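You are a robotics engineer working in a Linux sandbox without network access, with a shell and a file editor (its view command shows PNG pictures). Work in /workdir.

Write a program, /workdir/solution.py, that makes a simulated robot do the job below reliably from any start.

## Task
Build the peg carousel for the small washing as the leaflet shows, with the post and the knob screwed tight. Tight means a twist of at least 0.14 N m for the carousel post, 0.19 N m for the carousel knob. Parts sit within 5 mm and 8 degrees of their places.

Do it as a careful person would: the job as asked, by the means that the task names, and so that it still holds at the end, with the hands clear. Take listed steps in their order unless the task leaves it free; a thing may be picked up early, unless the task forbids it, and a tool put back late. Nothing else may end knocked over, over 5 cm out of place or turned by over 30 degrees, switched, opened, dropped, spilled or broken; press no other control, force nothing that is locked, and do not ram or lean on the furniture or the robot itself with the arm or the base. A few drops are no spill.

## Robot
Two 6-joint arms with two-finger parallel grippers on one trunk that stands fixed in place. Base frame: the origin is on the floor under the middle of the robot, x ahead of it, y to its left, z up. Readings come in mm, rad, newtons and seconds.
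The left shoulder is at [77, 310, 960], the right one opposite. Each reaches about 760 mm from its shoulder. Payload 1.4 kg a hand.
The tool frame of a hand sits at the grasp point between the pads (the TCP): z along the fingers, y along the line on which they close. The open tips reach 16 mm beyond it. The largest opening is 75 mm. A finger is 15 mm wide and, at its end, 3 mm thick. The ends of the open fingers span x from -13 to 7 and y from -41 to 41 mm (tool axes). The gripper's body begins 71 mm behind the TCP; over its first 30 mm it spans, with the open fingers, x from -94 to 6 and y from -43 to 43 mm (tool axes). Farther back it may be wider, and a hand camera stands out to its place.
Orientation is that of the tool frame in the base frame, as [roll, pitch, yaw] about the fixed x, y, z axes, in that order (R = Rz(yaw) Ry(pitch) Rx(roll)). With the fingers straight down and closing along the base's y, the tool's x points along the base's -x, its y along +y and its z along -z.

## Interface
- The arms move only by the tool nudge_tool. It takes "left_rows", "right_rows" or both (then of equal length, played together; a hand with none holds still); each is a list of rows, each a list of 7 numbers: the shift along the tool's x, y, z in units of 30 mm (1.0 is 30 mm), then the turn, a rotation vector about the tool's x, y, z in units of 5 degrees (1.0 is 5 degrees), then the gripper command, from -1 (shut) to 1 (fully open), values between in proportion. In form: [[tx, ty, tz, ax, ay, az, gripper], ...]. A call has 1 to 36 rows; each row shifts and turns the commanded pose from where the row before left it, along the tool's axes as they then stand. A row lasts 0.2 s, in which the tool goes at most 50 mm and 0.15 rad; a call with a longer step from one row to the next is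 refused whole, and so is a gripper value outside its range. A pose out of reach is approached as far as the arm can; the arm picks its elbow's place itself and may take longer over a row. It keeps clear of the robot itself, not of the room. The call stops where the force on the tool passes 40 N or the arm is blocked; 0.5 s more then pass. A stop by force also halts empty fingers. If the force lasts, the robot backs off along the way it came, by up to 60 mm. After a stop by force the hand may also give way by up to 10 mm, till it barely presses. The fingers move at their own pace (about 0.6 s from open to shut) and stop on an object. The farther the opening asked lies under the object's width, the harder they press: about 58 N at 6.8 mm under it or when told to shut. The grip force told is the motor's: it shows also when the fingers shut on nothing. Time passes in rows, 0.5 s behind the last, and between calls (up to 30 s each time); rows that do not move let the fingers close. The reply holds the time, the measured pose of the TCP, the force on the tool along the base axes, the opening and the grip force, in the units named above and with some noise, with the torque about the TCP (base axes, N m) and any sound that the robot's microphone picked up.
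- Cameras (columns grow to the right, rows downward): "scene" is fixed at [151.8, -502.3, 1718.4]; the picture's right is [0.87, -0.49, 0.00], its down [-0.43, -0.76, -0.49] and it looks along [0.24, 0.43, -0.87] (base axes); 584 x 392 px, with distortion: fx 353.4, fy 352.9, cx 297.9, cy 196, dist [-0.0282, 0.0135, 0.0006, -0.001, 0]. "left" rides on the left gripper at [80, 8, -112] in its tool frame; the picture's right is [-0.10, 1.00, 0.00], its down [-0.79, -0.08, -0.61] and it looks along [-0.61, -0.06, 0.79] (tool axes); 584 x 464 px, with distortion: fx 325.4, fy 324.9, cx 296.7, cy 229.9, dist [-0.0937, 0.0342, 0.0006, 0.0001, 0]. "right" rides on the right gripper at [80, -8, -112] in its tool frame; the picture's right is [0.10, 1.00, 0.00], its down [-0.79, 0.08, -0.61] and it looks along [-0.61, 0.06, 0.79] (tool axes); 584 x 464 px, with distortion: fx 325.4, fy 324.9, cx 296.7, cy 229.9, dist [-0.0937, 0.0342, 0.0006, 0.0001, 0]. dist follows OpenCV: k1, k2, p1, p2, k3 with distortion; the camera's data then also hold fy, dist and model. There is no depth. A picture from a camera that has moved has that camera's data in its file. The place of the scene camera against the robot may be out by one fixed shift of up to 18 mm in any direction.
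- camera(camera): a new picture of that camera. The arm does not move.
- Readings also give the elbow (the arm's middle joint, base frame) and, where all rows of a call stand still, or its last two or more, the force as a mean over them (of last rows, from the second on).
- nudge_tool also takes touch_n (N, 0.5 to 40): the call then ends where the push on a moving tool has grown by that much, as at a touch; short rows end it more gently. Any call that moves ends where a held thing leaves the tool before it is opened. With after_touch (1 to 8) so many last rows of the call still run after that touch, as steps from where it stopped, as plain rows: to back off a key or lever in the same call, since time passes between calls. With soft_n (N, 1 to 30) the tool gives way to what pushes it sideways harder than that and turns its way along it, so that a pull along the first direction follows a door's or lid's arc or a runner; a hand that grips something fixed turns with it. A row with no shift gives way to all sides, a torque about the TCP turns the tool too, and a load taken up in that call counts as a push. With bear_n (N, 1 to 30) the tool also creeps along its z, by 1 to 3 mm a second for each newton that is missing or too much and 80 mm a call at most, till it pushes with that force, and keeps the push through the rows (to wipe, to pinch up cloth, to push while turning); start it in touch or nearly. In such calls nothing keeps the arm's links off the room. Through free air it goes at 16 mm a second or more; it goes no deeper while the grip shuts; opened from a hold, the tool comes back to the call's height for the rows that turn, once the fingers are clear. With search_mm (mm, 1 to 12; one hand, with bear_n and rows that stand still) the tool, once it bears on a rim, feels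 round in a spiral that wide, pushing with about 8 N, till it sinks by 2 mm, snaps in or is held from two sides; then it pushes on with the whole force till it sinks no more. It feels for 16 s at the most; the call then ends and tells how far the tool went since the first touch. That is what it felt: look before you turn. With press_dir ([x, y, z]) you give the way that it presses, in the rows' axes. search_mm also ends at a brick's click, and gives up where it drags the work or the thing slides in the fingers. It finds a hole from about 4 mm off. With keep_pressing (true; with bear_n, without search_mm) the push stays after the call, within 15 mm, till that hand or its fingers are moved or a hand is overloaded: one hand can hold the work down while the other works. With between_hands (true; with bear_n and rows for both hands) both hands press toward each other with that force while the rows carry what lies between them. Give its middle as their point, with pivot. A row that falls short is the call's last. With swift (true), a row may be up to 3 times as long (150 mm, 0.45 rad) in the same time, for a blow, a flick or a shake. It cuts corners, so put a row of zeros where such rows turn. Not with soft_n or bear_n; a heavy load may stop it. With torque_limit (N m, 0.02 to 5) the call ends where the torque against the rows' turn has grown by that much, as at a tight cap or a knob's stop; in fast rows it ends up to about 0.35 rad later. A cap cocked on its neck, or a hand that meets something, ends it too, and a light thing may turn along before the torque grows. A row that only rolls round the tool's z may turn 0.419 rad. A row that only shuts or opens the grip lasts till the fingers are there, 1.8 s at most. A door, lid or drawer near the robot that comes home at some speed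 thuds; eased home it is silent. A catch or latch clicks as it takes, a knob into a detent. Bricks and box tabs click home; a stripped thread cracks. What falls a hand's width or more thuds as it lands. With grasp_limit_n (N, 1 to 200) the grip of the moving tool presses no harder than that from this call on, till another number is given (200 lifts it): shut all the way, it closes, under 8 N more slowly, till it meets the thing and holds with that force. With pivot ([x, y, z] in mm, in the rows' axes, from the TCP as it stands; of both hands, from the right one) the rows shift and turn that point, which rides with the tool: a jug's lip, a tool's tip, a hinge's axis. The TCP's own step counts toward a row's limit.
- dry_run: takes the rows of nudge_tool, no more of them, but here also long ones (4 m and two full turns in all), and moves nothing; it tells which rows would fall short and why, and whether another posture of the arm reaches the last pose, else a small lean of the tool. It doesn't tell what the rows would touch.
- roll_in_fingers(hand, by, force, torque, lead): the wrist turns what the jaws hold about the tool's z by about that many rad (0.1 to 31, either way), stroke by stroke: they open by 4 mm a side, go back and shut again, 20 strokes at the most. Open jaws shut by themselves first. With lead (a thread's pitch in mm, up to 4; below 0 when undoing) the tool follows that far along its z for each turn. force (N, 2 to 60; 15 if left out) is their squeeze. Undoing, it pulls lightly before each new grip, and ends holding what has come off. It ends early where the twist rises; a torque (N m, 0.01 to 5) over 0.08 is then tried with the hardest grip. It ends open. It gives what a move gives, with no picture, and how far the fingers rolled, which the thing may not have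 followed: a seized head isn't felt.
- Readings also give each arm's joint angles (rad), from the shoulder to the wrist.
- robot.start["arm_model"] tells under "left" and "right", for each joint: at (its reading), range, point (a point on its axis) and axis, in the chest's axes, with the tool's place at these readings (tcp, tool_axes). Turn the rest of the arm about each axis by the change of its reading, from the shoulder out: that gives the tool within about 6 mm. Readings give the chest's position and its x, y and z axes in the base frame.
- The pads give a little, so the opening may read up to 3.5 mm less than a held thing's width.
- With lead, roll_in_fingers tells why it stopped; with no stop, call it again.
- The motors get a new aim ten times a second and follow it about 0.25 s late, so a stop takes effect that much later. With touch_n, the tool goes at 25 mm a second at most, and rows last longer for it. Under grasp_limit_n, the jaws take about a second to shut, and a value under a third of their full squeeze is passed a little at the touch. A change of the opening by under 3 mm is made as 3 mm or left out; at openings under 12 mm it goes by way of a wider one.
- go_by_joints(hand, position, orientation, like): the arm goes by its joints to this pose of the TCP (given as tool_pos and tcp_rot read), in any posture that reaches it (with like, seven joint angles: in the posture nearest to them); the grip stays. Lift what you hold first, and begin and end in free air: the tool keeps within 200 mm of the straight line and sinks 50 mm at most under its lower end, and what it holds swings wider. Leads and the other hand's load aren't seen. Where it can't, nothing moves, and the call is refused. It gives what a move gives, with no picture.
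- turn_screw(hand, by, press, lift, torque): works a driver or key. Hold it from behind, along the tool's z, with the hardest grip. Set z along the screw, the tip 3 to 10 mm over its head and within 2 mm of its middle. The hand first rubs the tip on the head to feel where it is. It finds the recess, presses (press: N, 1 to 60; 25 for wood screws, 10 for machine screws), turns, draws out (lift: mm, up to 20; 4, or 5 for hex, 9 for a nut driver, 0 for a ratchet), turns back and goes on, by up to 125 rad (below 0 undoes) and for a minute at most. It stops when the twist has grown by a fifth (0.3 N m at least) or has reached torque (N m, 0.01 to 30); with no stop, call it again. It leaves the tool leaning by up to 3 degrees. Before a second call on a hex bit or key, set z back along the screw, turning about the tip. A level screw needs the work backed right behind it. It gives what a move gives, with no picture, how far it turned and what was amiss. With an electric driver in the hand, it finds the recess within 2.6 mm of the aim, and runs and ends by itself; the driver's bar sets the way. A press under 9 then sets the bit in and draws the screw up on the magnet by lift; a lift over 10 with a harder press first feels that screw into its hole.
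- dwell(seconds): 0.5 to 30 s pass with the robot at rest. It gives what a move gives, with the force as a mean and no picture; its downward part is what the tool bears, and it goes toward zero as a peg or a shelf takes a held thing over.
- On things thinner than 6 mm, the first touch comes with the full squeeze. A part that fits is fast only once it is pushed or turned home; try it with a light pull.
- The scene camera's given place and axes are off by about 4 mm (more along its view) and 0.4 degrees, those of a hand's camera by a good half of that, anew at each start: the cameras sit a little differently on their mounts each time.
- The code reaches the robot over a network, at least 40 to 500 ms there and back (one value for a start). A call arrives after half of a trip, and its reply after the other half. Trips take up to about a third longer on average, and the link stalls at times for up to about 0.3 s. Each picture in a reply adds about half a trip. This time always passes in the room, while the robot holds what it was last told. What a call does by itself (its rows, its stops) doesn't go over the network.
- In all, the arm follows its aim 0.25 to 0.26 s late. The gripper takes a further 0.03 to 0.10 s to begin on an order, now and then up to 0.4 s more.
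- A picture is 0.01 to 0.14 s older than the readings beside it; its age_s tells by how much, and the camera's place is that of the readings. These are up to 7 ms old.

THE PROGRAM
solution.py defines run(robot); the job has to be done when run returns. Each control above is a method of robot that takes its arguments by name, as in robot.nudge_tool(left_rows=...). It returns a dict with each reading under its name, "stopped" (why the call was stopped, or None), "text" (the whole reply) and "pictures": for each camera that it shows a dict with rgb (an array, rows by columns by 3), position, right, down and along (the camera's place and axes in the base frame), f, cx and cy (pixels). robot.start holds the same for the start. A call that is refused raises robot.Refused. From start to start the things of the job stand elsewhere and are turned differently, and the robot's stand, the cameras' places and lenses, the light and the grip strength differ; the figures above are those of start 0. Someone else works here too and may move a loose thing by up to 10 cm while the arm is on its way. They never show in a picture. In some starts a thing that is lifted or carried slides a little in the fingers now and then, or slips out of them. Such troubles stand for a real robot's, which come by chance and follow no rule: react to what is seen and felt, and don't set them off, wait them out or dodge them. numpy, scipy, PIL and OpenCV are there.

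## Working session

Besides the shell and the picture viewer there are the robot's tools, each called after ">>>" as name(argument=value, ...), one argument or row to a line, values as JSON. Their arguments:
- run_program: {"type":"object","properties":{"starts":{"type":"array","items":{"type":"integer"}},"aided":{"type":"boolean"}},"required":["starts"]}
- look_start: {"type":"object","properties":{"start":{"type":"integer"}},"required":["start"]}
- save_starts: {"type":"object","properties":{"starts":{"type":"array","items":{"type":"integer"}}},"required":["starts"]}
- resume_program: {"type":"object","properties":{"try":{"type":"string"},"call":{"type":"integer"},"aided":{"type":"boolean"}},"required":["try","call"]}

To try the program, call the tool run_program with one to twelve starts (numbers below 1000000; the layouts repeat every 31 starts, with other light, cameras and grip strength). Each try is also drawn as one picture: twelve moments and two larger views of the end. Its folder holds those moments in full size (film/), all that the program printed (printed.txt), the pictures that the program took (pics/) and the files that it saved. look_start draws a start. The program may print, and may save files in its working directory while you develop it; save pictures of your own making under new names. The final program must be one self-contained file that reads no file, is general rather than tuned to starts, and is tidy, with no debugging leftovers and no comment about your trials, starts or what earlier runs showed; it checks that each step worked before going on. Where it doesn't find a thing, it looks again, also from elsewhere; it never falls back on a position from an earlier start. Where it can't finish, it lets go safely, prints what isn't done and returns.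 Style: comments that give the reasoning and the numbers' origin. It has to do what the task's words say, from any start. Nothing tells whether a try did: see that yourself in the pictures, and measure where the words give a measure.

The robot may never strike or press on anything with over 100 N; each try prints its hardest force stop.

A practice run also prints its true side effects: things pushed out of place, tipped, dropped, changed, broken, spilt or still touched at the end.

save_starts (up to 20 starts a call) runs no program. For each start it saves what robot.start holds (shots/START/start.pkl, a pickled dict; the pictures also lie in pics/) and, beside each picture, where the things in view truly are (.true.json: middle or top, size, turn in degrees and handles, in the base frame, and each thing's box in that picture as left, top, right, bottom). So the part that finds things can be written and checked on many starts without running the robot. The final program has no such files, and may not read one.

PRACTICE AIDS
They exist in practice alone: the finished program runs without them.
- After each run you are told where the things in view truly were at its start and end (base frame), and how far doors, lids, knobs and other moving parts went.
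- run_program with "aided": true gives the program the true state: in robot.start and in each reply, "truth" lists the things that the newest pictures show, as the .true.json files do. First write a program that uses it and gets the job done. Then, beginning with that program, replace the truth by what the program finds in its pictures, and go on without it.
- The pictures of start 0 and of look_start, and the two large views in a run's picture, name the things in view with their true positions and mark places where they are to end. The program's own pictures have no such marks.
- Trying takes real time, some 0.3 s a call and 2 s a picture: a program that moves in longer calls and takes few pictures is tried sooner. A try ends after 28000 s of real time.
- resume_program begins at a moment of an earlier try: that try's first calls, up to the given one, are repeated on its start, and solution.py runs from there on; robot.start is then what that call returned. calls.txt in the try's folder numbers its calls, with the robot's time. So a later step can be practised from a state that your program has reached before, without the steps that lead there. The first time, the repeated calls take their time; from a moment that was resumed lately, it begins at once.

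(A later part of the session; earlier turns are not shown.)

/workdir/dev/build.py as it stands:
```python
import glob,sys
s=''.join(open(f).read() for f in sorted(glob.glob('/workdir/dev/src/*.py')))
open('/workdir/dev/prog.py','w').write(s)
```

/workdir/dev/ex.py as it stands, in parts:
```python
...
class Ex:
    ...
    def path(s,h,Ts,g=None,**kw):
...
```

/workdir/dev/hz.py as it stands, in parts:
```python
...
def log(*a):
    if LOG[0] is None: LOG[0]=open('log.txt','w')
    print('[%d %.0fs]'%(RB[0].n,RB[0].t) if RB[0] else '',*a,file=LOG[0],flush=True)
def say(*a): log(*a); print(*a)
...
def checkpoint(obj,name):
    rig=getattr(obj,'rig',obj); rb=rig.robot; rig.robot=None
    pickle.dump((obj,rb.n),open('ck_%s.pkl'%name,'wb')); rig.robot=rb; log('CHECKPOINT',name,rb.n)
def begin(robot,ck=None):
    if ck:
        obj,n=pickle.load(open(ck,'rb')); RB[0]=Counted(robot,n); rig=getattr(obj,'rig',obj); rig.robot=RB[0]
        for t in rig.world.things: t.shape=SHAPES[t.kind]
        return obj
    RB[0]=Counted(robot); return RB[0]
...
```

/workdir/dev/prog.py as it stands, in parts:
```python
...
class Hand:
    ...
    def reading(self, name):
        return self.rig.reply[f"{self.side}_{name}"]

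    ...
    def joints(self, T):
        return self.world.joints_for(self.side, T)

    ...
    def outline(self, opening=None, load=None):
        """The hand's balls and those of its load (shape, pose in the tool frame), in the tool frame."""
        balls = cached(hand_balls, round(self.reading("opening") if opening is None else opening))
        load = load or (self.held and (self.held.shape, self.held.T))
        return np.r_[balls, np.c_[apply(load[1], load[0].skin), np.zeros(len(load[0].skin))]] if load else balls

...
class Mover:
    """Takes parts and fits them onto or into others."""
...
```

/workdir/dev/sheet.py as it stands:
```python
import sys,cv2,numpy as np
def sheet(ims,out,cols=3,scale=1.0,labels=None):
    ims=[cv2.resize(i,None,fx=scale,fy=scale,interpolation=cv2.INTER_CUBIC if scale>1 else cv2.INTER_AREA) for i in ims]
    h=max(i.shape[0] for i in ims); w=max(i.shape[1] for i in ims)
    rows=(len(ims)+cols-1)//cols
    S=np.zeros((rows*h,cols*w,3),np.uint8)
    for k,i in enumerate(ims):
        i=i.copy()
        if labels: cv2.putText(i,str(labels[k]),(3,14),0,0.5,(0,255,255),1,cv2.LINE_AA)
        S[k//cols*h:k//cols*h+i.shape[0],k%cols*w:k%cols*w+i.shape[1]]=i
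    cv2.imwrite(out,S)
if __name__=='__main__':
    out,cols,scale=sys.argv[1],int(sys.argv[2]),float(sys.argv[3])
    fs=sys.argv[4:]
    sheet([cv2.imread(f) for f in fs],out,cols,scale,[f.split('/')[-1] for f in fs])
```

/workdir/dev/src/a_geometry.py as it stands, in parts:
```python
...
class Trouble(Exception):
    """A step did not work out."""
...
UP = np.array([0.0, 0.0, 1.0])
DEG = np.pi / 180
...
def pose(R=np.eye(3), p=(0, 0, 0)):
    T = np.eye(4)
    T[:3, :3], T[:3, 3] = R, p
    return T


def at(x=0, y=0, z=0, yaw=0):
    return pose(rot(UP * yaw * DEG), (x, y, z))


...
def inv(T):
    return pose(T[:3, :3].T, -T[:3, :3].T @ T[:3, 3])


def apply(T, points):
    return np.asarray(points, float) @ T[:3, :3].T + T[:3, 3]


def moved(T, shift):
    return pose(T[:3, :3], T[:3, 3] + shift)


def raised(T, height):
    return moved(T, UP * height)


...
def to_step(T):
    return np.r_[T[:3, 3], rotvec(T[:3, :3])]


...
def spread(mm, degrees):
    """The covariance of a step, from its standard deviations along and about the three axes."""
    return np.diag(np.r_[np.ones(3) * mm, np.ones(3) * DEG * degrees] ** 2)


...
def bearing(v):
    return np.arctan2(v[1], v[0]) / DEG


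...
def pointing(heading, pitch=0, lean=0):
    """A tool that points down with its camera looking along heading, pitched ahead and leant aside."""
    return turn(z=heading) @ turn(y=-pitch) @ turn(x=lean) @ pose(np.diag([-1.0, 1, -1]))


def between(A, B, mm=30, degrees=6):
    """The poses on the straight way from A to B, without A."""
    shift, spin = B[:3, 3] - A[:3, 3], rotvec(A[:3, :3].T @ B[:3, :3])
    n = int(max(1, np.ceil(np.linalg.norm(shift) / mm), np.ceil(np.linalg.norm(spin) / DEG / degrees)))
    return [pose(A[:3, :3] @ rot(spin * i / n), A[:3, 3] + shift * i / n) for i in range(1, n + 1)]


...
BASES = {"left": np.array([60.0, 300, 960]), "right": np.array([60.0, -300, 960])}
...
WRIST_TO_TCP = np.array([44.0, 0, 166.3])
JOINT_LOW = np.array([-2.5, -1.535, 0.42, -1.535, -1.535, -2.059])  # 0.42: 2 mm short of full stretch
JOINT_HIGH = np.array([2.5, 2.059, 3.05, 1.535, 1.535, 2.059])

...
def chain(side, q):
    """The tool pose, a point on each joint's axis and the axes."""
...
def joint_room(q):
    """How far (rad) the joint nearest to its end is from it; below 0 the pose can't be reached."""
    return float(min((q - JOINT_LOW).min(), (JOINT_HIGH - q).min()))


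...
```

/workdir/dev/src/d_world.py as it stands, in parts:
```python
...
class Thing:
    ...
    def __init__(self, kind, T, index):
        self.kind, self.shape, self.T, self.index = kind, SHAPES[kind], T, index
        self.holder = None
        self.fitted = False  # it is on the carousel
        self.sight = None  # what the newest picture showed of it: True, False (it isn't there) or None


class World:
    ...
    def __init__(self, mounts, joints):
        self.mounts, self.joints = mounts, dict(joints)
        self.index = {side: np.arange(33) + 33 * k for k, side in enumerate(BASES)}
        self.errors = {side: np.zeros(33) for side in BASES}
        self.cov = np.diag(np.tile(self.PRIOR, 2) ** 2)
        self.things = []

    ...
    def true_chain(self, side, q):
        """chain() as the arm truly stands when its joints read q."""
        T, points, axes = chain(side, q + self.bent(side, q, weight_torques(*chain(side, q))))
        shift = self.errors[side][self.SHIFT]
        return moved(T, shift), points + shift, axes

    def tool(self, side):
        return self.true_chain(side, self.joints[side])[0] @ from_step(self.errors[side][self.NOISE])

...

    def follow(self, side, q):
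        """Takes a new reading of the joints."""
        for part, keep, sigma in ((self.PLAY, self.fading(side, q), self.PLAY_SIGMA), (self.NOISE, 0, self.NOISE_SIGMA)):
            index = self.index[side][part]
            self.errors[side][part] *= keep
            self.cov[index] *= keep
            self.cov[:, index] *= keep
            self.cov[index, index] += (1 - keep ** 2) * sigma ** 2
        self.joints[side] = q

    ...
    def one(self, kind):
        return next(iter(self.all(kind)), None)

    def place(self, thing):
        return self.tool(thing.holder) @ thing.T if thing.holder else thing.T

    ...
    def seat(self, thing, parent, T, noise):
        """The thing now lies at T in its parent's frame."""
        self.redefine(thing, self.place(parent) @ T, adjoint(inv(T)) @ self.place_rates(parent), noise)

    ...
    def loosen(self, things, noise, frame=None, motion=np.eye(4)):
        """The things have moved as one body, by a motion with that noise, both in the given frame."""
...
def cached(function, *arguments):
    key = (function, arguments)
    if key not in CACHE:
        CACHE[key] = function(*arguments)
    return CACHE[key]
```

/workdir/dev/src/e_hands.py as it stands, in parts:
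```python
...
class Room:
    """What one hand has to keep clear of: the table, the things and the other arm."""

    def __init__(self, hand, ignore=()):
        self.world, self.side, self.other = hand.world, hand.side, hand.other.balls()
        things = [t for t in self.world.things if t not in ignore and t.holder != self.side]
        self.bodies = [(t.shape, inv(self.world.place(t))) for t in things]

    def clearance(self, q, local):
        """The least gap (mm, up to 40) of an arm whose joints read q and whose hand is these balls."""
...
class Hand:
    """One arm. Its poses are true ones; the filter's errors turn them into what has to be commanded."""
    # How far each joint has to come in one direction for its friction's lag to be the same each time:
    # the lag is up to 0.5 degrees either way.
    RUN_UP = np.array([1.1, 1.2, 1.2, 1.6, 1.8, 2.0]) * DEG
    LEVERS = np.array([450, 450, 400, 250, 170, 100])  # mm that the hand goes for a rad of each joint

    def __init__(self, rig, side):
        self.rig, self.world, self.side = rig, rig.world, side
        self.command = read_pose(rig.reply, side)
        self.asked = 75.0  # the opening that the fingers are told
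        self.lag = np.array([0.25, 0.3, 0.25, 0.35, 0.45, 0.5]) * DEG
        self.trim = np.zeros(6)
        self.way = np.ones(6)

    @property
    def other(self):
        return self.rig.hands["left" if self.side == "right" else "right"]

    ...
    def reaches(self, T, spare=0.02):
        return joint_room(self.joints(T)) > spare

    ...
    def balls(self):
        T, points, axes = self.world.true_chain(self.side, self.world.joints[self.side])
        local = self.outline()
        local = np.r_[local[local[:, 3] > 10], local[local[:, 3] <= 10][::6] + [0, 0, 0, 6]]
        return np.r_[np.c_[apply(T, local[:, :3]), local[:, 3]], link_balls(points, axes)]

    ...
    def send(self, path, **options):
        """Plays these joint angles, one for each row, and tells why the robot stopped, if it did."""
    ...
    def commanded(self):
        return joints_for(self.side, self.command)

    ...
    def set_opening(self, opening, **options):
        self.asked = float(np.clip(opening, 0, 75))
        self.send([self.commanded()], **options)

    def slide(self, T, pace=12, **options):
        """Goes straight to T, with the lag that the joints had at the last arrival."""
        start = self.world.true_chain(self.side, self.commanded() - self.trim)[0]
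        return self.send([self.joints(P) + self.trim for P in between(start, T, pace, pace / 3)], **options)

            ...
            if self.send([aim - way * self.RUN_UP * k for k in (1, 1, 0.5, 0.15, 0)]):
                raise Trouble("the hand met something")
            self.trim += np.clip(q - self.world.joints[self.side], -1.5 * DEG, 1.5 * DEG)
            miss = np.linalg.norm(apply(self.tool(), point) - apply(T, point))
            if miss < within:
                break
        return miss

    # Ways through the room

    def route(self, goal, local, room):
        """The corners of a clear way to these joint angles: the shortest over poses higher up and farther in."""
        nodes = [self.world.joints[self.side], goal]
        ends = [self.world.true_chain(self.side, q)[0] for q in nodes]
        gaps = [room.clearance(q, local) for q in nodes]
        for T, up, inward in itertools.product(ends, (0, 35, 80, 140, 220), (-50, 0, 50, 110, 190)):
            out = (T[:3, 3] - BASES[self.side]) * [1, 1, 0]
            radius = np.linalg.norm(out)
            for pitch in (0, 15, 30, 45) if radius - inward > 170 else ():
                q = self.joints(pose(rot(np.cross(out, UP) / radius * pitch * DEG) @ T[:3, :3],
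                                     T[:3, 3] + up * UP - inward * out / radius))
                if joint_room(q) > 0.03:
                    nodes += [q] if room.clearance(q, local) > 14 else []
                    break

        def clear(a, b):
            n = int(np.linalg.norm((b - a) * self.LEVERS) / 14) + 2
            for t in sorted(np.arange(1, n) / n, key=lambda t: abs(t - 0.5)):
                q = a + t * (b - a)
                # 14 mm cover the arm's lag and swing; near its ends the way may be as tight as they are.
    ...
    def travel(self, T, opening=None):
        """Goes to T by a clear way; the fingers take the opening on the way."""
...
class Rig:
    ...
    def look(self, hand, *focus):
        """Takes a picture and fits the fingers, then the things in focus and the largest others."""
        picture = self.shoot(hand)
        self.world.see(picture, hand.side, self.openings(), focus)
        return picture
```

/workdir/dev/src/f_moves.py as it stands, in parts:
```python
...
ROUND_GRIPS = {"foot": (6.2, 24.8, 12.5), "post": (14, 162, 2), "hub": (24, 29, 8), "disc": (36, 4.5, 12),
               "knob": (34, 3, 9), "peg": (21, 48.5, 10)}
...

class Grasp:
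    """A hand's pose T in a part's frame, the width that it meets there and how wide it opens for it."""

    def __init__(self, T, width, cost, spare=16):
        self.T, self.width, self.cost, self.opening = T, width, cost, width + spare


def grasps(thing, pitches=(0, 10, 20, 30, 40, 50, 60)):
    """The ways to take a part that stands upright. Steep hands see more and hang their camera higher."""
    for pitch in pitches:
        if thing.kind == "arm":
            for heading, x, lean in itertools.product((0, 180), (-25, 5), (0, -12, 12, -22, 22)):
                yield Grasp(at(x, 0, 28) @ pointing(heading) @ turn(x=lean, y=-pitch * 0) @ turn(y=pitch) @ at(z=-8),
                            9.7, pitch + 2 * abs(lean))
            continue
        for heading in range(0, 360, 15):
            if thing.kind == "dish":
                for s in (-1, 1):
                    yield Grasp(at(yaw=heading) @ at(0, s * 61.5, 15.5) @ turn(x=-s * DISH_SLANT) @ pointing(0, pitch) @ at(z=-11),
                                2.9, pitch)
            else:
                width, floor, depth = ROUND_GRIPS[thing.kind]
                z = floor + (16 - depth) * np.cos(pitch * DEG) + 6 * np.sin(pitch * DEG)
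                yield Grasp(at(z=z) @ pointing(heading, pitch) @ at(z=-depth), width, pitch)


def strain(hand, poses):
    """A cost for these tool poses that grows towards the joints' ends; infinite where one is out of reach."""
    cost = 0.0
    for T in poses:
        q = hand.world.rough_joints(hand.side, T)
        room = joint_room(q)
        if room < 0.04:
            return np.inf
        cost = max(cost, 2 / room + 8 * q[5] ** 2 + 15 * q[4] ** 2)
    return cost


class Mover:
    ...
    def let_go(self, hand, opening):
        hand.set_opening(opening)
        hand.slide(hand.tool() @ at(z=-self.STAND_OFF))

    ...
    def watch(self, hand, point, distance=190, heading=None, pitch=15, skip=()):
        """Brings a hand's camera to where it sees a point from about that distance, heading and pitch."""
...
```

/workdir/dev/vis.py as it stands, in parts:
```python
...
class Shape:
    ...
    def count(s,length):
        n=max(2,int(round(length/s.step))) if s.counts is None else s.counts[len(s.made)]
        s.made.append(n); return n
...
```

```bash
cat > /workdir/solution.py <<'EOF'
import sys; sys.path.insert(0,'/workdir/dev')
from hz import *
def run(robot):
    rb=begin(robot); M=Mover(rb); W=M.world
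    for h,s in ((M.hands['left'],1),(M.hands['right'],-1)):
        base=np.array([20*s,20,62,70,0,0.]); h.run([base*DEG])
        for j,vals in ((3,(92,)),(5,(123,-123)),(4,(-92*s,))):
            for v in vals:
                q=base.copy(); q[j]=v
                st_=to_step(inv(h.command)@chain(h.side,q*DEG)[0]); d=rb.dry_run(**{h.side+'_rows':[[float(v) for v in (*st_[:3]/30,*st_[3:]/DEG/5,1)]]})['text'][:130]
                h.run([q*DEG]); print(h.side,j,v,(W.joints[h.side]/DEG).round(1),h.reading('contact_force'),h.reading('ft_torque'),d if j==3 else ''); h.run([base*DEG])
EOF
```

```text
(no output)
```

>>> run_program(
  starts=[22],
  aided=true,
)

```text
start 22: the program ran to its end; ended at 58 s after 26 calls; force stops 0; side effects: none; picture: runs/012_start22/film.png
truly, at the start (base frame, mm): carousel foot middle [400.0, 225.0, 771.0], turned -92.0 degrees; drip dish middle [483.0, -80.0, 772.0], turned -91.0 degrees; carousel hub middle [284.0, -183.0, 785.0], turned -91.0 degrees; carousel arm middle [257.0, 460.0, 778.0], turned -88.0 degrees; hanging peg middle [262.0, -20.0, 793.0], turned -91.0 degrees; carousel arm middle [300.0, 462.0, 778.0], turned -88.0 degrees; hanging peg middle [261.0, -82.0, 793.0], turned -91.0 degrees; carousel arm middle [344.0, 463.0, 778.0], turned -88.0 degrees; hanging peg middle [324.0, -21.0, 793.0], turned -91.0 degrees; carousel arm middle [388.0, 464.0, 778.0], turned -88.0 degrees; hanging peg middle [323.0, -83.0, 793.0], turned -91.0 degrees; carousel arm middle [432.0, 465.0, 778.0], turned -88.0 degrees; hanging peg middle [386.0, -23.0, 793.0], turned -91.0 degrees; carousel arm middle [476.0, 466.0, 778.0], turned -88.0 degrees; hanging peg middle [385.0, -85.0, 793.0],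 turned -91.0 degrees; clamp disc middle [399.0, -186.0, 768.0], turned -91.0 degrees
truly, at the end (base frame, mm): carousel foot middle [400.0, 225.0, 771.0], turned -92.0 degrees; drip dish middle [483.0, -80.0, 772.0], turned -91.0 degrees; carousel hub middle [284.0, -183.0, 785.0], turned -91.0 degrees; carousel arm middle [257.0, 460.0, 778.0], turned -88.0 degrees; hanging peg middle [262.0, -20.0, 793.0], turned -91.0 degrees; carousel arm middle [300.0, 462.0, 778.0], turned -88.0 degrees; hanging peg middle [261.0, -82.0, 793.0], turned -91.0 degrees; carousel arm middle [344.0, 463.0, 778.0], turned -88.0 degrees; hanging peg middle [324.0, -21.0, 793.0], turned -91.0 degrees; carousel arm middle [388.0, 464.0, 778.0], turned -88.0 degrees; hanging peg middle [323.0, -83.0, 793.0], turned -91.0 degrees; carousel arm middle [432.0, 465.0, 778.0], turned -88.0 degrees; hanging peg middle [386.0, -23.0, 793.0], turned -91.0 degrees; carousel arm middle [476.0, 466.0, 778.0], turned -88.0 degrees; hanging peg middle [385.0, -85.0, 793.0], turned -91.0 degrees; clamp disc middle [399.0, -186.0, 768.0], turned -91.0 degrees
left 3 92 [20.1 19.5 63.5 85.5 -0.  -0.5] [2.7, 1.1, 2.0] [0.06, -0.15, -0.03] left hand would fall short: row 1 (row 1: joint 4 at its end (1 is at the shoulder); short by 18.0 mm and 0.087 rad; no clear post
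left 5 123 [ 20.2  19.4  63.6  66.1  -0.2 116.8] [-1.0, 0.1, -1.3] [-0.01, 0.0, -0.03] 
left 5 -123 [  20.    19.4   63.2   66.1   -0.1 -117. ] [-1.1, -1.3, -0.7] [-0.02, -0.02, 0.0] 
left 4 -92 [ 20.1   8.2  91.6  -3.1 -82.6  53.7] [2.5, 1.3, 0.6] [0.04, 0.02, 0.04] 
right 3 92 [-20.   19.4  63.8  87.   -0.   -0.4] [2.6, -0.9, 2.0] [-0.03, -0.02, -0.01] right hand would fall short: row 1 (row 1: joint 4 at its end (1 is at the shoulder); short by 18.0 mm and 0.07 rad; no clear post
right 5 123 [-19.9  19.6  63.   66.6  -0.1 116.7] [2.9, -0.4, 2.8] [0.06, 0.03, -0.03] 
right 5 -123 [ -20.    19.7   62.9   66.3   -0.1 -116.2] [-0.7, 0.2, -1.3] [-0.03, 0.03, -0.02] 
right 4 92 [-19.7  25.6  52.3  87.7  74.2  17.6] [0.9, -1.2, 0.8] [-0.04, 0.02, -0.01]
```

```bash
cd /workdir/dev; python3 - <<'EOF'
def sub(p,*pairs):
    p='/workdir/dev/src/'+p; s=open(p).read()
    for a,b in zip(pairs[::2],pairs[1::2]):
        assert a in s,a; s=s.replace(a,b)
    open(p,'w').write(s)
sub('a_geometry.py','JOINT_LOW = np.array([-2.5, -1.535, 0.42, -1.535, -1.535, -2.059])  # 0.42: 2 mm short of full stretch','JOINT_LOW = np.array([-2.5, -1.52, 0.49, -1.52, -1.52, -2.04])  # the elbow is not driven straighter than 0.49',
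 'JOINT_HIGH = np.array([2.5, 2.059, 3.05, 1.535, 1.535, 2.059])','JOINT_HIGH = np.array([2.5, 2.04, 3.03, 1.52, 1.52, 2.04])')
sub('d_world.py','    def follow(self, side, q):','''    def joint_room(self, side, q):
        """The commands end at the joints' read range, and the stops are where the joints truly are."""
        return min(joint_room(q), joint_room(q + self.errors[side][self.OFFSET] * [0, 0, 0, 1, 1, 1]))

    def follow(self, side, q):''')
sub('f_moves.py','room = joint_room(q)','room = hand.world.joint_room(hand.side, q)')
s=open('/workdir/dev/src/e_hands.py').read()
a=s.index('    def slide(self'); b=s.index('    # Ways through the room')
s=s[:a]+'''    def glide(self, poses, **options):
        """Follows these poses, one for each row, with each joint told to lead by its friction's lag."""
        path, last = [], self.commanded() - self.bias - self.way * self.LAG
        for T in poses:
            q = self.joints(T)
            self.way = np.clip(self.way + (q - last) / (0.15 * DEG), -1, 1)
            path.append(q + self.bias + self.way * self.LAG)
            last = q
        return self.send(path, **options)

    def aim(self):
        """The true pose that the command stands for."""
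        return self.world.true_chain(self.side, self.commanded() - self.bias - self.way * self.LAG)[0]

    def slide(self, T, pace=12, **options):
        return self.glide(between(self.aim(), T, pace, pace / 3), **options)

    def arrive(self, T, onward=-UP, point=(0, 0, 0), within=0.5, tries=3):
        """Brings a point of the tool frame to its place at T; a try scatters by about 0.5 mm.

        Each try takes the same run-up, in the way that each joint will go on (onward), and adds a
        share of what was missing the last time.
        """
        q = self.joints(T)
        ahead = self.joints(moved(T, 5 * onward)) - q
        self.way = np.where(np.abs(ahead) > 0.03 * DEG, np.sign(ahead), np.where(self.way < 0, -1.0, 1.0))
        for _ in range(tries):
            aim = q + self.bias + self.way * self.LAG
            if self.send([aim - self.way * self.RUN_UP * k for k in (1, 1, 0.5, 0.15, 0)]):
                raise Trouble("the hand met something")
            self.arrivals += 1
            gain = max(1 / self.arrivals, 0.4)
            self.bias = np.clip(self.bias + gain * (q - self.world.joints[self.side]), -DEG, DEG)
            miss = np.linalg.norm((apply(self.tool(), point) - apply(T, point)) * [1, 1, 0.4])
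            if miss < within:
                break
        return miss

'''+s[b:]
open('/workdir/dev/src/e_hands.py','w').write(s)
sub('e_hands.py','''        self.lag = np.array([0.25, 0.3, 0.25, 0.35, 0.45, 0.5]) * DEG
        self.trim = np.zeros(6)
        self.way = np.ones(6)
''','''        self.way = np.zeros(6)  # the way (-1 to 1) that each joint is told to lead
        self.bias, self.arrivals = np.zeros(6), 0  # what the arrivals at this place have taught
''','''    # How far each joint has to come in one direction for its friction's lag to be the same each time:
    # the lag is up to 0.5 degrees either way.
''','''    LAG = np.array([0.12, 0.3, 0.25, 0.45, 0.5, 0.55]) * DEG  # friction leaves a joint so far behind
    # How far a joint has to come in one direction for its lag to be the same each time.
''','return joint_room(self.joints(T)) > spare','return self.world.joint_room(self.side, self.joints(T)) > spare',
'if joint_room(q) > 0.03:','if self.world.joint_room(self.side, q) > 0.03:',
'        self.trim = np.zeros(6)\n','        self.way, self.bias, self.arrivals = np.zeros(6), np.zeros(6), 0\n')
sub('f_moves.py','''class Grasp:''','''def round_grip(kind, heading, pitch):
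    _, floor, depth = ROUND_GRIPS[kind]
    return at(z=floor + (16 - depth) * np.cos(pitch * DEG) + 6 * np.sin(pitch * DEG)) @ pointing(heading, pitch) @ at(z=-depth)


class Grasp:''','''                width, floor, depth = ROUND_GRIPS[thing.kind]
                z = floor + (16 - depth) * np.cos(pitch * DEG) + 6 * np.sin(pitch * DEG)
                yield Grasp(at(z=z) @ pointing(heading, pitch) @ at(z=-depth), width, pitch)''','''                yield Grasp(round_grip(thing.kind, heading, pitch), ROUND_GRIPS[thing.kind][0], pitch)''')
open('/workdir/dev/src/f_moves.py','a').write('''
    def plan_strokes(self, thing):
        """The hand, pitch and headings (falling, as a screw is tightened) of the longest clear stroke."""
        best = (0,)
        centre, local = at(*self.world.place(thing)[:3, 3]), cached(hand_balls, ROUND_GRIPS[thing.kind][0] + 14)
        for hand, pitch in itertools.product(self.hands.values(), range(0, 51, 5)):
            room = Room(hand, [thing], other=False)
            headings = bearing(centre[:3, 3] - BASES[hand.side]) + np.arange(90, -91, -6)

            def free(heading):
                T = centre @ round_grip(thing.kind, heading, pitch)
                return strain(hand, (T, raised(T, 4), raised(T, -7))) < np.inf and room.clearance(hand.joints(T), local) > 0.5

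            for usable, run in itertools.groupby(headings, free):
                run = list(run)
                if usable and len(run) - pitch / 10 > best[0]:
                    best = (len(run) - pitch / 10, hand, pitch, run)
        if best[0] < 2:
            raise Trouble(f"no hand can turn the {thing.kind}")
        return best[1:]
''')
sub('e_hands.py','''    def __init__(self, hand, ignore=()):
        self.world, self.side, self.other = hand.world, hand.side, hand.other.balls()
''','''    def __init__(self, hand, ignore=(), other=True):
        self.world, self.side = hand.world, hand.side
        self.other = hand.other.balls() if other else np.zeros((1, 4))
''')
EOF
cat > ed.py <<'EOF'
def sub(p,*pairs):
    p='/workdir/dev/src/'+p; s=open(p).read()
    for a,b in zip(pairs[::2],pairs[1::2]):
        assert s.count(a)>=1,a; s=s.replace(a,b)
    open(p,'w').write(s)
def cut(p,a,b,new):
    p='/workdir/dev/src/'+p; s=open(p).read(); i=s.index(a); j=s.index(b,i) if b else len(s)
    open(p,'w').write(s[:i]+new+s[j:])
EOF
python3 build.py
cat > /workdir/solution.py <<'EOF'
import sys; sys.path.insert(0,'/workdir/dev')
from hz import *
def run(robot):
    M=begin(robot,'/workdir/runs/009_start0/ck_pressed.pkl'); W=M.world; L,R=M.hands['left'],M.hands['right']; h=R
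    for x in (L,R): x.way,x.bias,x.arrivals=np.zeros(6),np.zeros(6),0
    foot,post=W.one('foot'),W.one('post'); seat=at(z=32,yaw=15*M.k)
    h.slide(foot.T@raised(seat,-2)@inv(post.T),pace=3); M.rig.look(L,foot,post)
    W.seat(post,foot,raised(seat,-2.5),spread([.2,.2,.5],[.3,.3,.01])); M.let_go(h,34)
    h,pitch,hs=M.plan_strokes(post); say(h.side,pitch,hs[0],hs[-1])
    R.travel(pose(pointing(0,10)[:3,:3],[300,-250,1000]))
    T=lambda hd,dz=0:raised(at(*post.T[:3,3])@round_grip('post',hd,pitch),dz)
    mid=len(hs)//2
    L.travel(T(hs[mid])@at(z=-32),44); M.rig.look(L,post); L.slide(T(hs[mid])); M.rig.look(L,post)
    M.watch(R,foot.T[:3,3]+[0,0,55],200); M.rig.look(R,foot,post); say(M.miss(post,foot,seat))
    L.asked=28; L.glide([T(x) for x in hs[mid::-1]]); checkpoint(M,'ready'); M.hs=hs; M.pitch=pitch
    for k in range(14):
        e0=(L.tool()[:3,3]-T(hs[0])[:3,3]).round(1)
        L.set_opening(0); m0=L.reading('ft_torque')[2]
        stop=L.glide([T(x,-1) for x in hs],torque_limit=0.25); hd=bearing(-L.tool()[:3,0])
        say(k,e0,'turned %.0f'%(hs[0]-hd),(L.tool()[:3,3]-T(hd)[:3,3]).round(1),L.reading('contact_force'),m0,L.reading('ft_torque')[2],stop)
        if stop: break
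        L.set_opening(28); W.loosen([post],spread([.05,.05,.7],[.01,.01,.01])); M.rig.look(R,foot,post); log(M.miss(post,foot,seat),[(t['name'],t['centre'],t['yaw']) for t in RB[0].truth if 'post' in t['name'] or 'foot' in t['name']])
        L.glide([T(x) for x in hs[::-2]]+[T(hs[0])],swift=False); checkpoint(M,'s%d'%k)
    checkpoint(M,'stop'); say(M.rig.reply['text'][-200:])
EOF
```

```text
(no output)
```

>>> resume_program(
  try="009_start0",
  call=88,
  aided=true,
)

```text
start 0: the program crashed; ended at 136 s after 5 calls; force stops 0; side effects: none; picture: runs/013_start0/film.png
truly, at the start (base frame, mm): carousel foot middle [521.0, 179.0, 771.0], turned -175.0 degrees; drip dish middle [576.0, -136.0, 772.0], turned -92.0 degrees; carousel hub middle [375.0, -236.0, 785.0], turned -92.0 degrees; carousel arm middle [357.0, 423.0, 778.0], turned -83.0 degrees; hanging peg middle [356.0, -72.0, 793.0], turned -92.0 degrees; carousel arm middle [401.0, 428.0, 778.0], turned -83.0 degrees; hanging peg middle [354.0, -134.0, 793.0], turned -92.0 degrees; carousel arm middle [445.0, 434.0, 778.0], turned -83.0 degrees; hanging peg middle [418.0, -75.0, 793.0], turned -92.0 degrees; carousel arm middle [488.0, 440.0, 778.0], turned -83.0 degrees; hanging peg middle [416.0, -137.0, 793.0], turned -92.0 degrees; carousel arm middle [532.0, 445.0, 778.0], turned -83.0 degrees; hanging peg middle [480.0, -77.0, 793.0], turned -92.0 degrees; carousel arm middle [576.0, 451.0, 778.0], turned -83.0 degrees; hanging peg middle [467.0, -166.0, 793.0], turned 86.0 degrees; clamp disc middle [489.0, -241.0, 768.0], turned -92.0 degrees
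truly, at the end (base frame, mm): carousel foot middle [400.0, 124.0, 771.0], turned -129.0 degrees; drip dish middle [400.0, 125.0, 786.0], turned -24.0 degrees; carousel hub middle [375.0, -236.0, 785.0], turned -92.0 degrees; hanging peg middle [356.0, -72.0, 793.0], turned -92.0 degrees; carousel arm middle [401.0, 428.0, 778.0], turned -83.0 degrees; hanging peg middle [354.0, -134.0, 793.0], turned -92.0 degrees; carousel arm middle [445.0, 434.0, 778.0], turned -83.0 degrees; hanging peg middle [418.0, -75.0, 793.0], turned -92.0 degrees; carousel arm middle [488.0, 440.0, 778.0], turned -83.0 degrees; hanging peg middle [416.0, -137.0, 793.0], turned -92.0 degrees; carousel arm middle [532.0, 445.0, 778.0], turned -83.0 degrees; hanging peg middle [480.0, -77.0, 793.0], turned -92.0 degrees; carousel arm middle [576.0, 451.0, 778.0], turned -83.0 degrees; hanging peg middle [467.0, -166.0, 793.0], turned 86.0 degrees; clamp disc middle [489.0, -241.0, 768.0], turned -92.0 degrees; carousel post middle [400.0, 124.0, 890.0], turned -40.0 degrees
left 0 62.62746917173904 -117.37253082826096
Traceback (most recent call last):
  File "solution.py", line 13, in run
    L.travel(T(hs[mid])@at(z=-32),44); M.rig.look(L,post); L.slide(T(hs[mid])); M.rig.look(L,post)
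    ~~~~~~~~^^^^^^^^^^^^^^^^^^^^^^^^^
  File "/workdir/dev/prog.py", line 1096, in travel
    raise NoWay("there is no clear way for the hand")
prog.NoWay: there is no clear way for the hand
```

```bash
cd /workdir; grep "carousel" runs/013*/log.txt | cut -c1-200; tail -4 runs/013*/calls.txt
```

```text
90 128.2 s camera
91 129.6 s nudge_tool
92 130.8 s nudge_tool
93 135.6 s nudge_tool
```

```bash
cd /workdir; sed -i "s|L.travel(T(hs\[mid\])@at(z=-32),44)|L.travel(at(*post.T[:3,3])@round_grip('post',hs[mid],pitch+20)@at(z=-32),44)|" solution.py
```

```text
(no output)
```

>>> resume_program(
  try="009_start0",
  call=88,
  aided=true,
)

```text
start 0: the program ran to its end; ended at 222 s after 39 calls; force stops 0; side effects: carousel post is still touched; picture: runs/014_start0/film.png
truly, at the start (base frame, mm): carousel foot middle [521.0, 179.0, 771.0], turned -175.0 degrees; drip dish middle [576.0, -136.0, 772.0], turned -92.0 degrees; carousel hub middle [375.0, -236.0, 785.0], turned -92.0 degrees; carousel arm middle [357.0, 423.0, 778.0], turned -83.0 degrees; hanging peg middle [356.0, -72.0, 793.0], turned -92.0 degrees; carousel arm middle [401.0, 428.0, 778.0], turned -83.0 degrees; hanging peg middle [354.0, -134.0, 793.0], turned -92.0 degrees; carousel arm middle [445.0, 434.0, 778.0], turned -83.0 degrees; hanging peg middle [418.0, -75.0, 793.0], turned -92.0 degrees; carousel arm middle [488.0, 440.0, 778.0], turned -83.0 degrees; hanging peg middle [416.0, -137.0, 793.0], turned -92.0 degrees; carousel arm middle [532.0, 445.0, 778.0], turned -83.0 degrees; hanging peg middle [480.0, -77.0, 793.0], turned -92.0 degrees; carousel arm middle [576.0, 451.0, 778.0], turned -83.0 degrees; hanging peg middle [467.0, -166.0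, 793.0], turned 86.0 degrees; clamp disc middle [489.0, -241.0, 768.0], turned -92.0 degrees
truly, at the end (base frame, mm): carousel foot middle [398.0, 133.0, 771.0], turned -137.0 degrees; drip dish middle [398.0, 133.0, 786.0], turned -31.0 degrees; carousel hub middle [375.0, -236.0, 785.0], turned -92.0 degrees; carousel arm middle [357.0, 423.0, 778.0], turned -83.0 degrees; hanging peg middle [356.0, -72.0, 793.0], turned -92.0 degrees; carousel arm middle [401.0, 428.0, 778.0], turned -83.0 degrees; hanging peg middle [354.0, -134.0, 793.0], turned -92.0 degrees; carousel arm middle [445.0, 434.0, 778.0], turned -83.0 degrees; hanging peg middle [418.0, -75.0, 793.0], turned -92.0 degrees; carousel arm middle [488.0, 440.0, 778.0], turned -83.0 degrees; hanging peg middle [416.0, -137.0, 793.0], turned -92.0 degrees; carousel arm middle [532.0, 445.0, 778.0], turned -83.0 degrees; hanging peg middle [480.0, -77.0, 793.0], turned -92.0 degrees; carousel arm middle [576.0, 451.0, 778.0], turned -83.0 degrees; hanging peg middle [467.0, -166.0, 793.0], turned 86.0 degrees; clamp disc middle [489.0, -241.0, 768.0], turned -92.0 degrees
left 0 62.62746917173904 -117.37253082826096
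[ 0.    0.23 -1.9 ]
0 [-0.4 -0.7 -0.8] turned 158 [-0.8 -0.6 -2.6] [2.8, -2.0, 5.9] -0.06 0.05 None
1 [-4.2  0.4 -6.8] turned 164 [-0.9  1.6 -9. ] [2.8, -0.7, 5.5] -0.04 0.06 None
2 [-14.4  -0.1 -12.4] turned 165 [  0.   16.9 -14.2] [5.0, 3.3, 2.6] -0.05 0.1 None
3 [ -5.5   7.2 -17.4] turned 167 [ -4.5   6.4 -17.9] [2.7, -0.5, 3.0] 0.08 0.06 None
4 [ -9.3   4.8 -22.7] turned 170 [ -2.3  10.8 -25.1] [2.5, 1.0, 3.4] -0.24 0.07 None
5 [-12.    3.9 -28.4] turned 155 [ -3.5  17.  -29.7] [-1.4, 2.8, 0.2] -0.38 -0.04 stopped in row 25 (left hand): the torque grew by the amount asked; the commanded pose is now the measured one
[0.0, -0.0, 960.0]
chest axes: [[1.0, 0.0, 0.0], [0.0, 1.0, -0.0001], [0.0, 0.0001, 1.0]]
stopped in row 25 (left hand): the torque grew by the amount asked; the commanded pose is now the measured one
```

```bash
cd /workdir; grep "carousel" runs/014*/log.txt | cut -c1-200; tail -4 runs/014*/calls.txt
```

```text
[104 160s] [-0.01  0.2  -3.12] [('carousel foot', [400.0, 124.0, 771.0], -129.0)]
[109 174s] [-0.03  0.18 -3.78] [('carousel foot', [400.0, 124.0, 771.0], -129.0)]
[114 188s] [-0.03  0.18 -3.78] [('carousel foot', [398.0, 131.0, 771.0], -135.0)]
[119 192s] [-0.03  0.18 -3.78] [('carousel foot', [398.0, 131.0, 771.0], -135.0)]
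[124 207s] [-0.17  0.16 -4.64] [('carousel foot', [398.0, 131.0, 771.0], -135.0)]
124 206.9 s camera
125 213.2 s nudge_tool
126 214.2 s nudge_tool
127 221.9 s nudge_tool
```

```bash
cd /workdir/dev; python3 - <<'EOF'
from hz import *
M,n=pickle.load(open('../runs/014_start0/ck_s0.pkl','rb')); W=M.world; p=W.one('post'); L=M.hands['left']
T=lambda hd,dz=0:raised(at(*p.T[:3,3])@round_grip('post',hd,0),dz)
room=Room(L,[p])
for hd in M.hs[::3]:
    q=L.joints(T(hd)); print(round(hd),(q/DEG).round(1),round(room.clearance(q,L.outline()),1))
print((W.joints['left']-L.commanded())/DEG)
EOF
python3 sheet.py ../v/a.png 3 0.8 ../runs/014_start0/film/0[789]*.png
```

```text
63 [-22.8  21.2  82.5  70.6   0.8  81.3] -24.1
45 [-23.3  24.3  78.1  71.9   0.8  63.8] -31.0
27 [-24.3  27.3  73.8  73.2   0.8  46.8] -17.4
9 [-25.7  29.7  70.2  74.4   0.8  30.2] 6.3
-9 [-27.5  31.3  67.7  75.3   0.8  14. ] 28.6
-27 [-29.4  32.   66.7  75.7   0.8  -2.2] 26.4
-45 [-31.3  31.7  67.2  75.5   0.8 -18.2] 17.9
-63 [-33.1  30.3  69.3  74.8   0.8 -34.4] 5.0
-81 [-34.6  28.1  72.6  73.6   0.8 -50.9] 0.5
-99 [-35.8  25.3  76.7  72.3   0.8 -67.7] -19.7
-117 [-36.4  22.2  81.1  71.    0.8 -85.1] -23.3
[ -1.05   4.99  -5.16   1.81   0.11 -25.7 ]
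```

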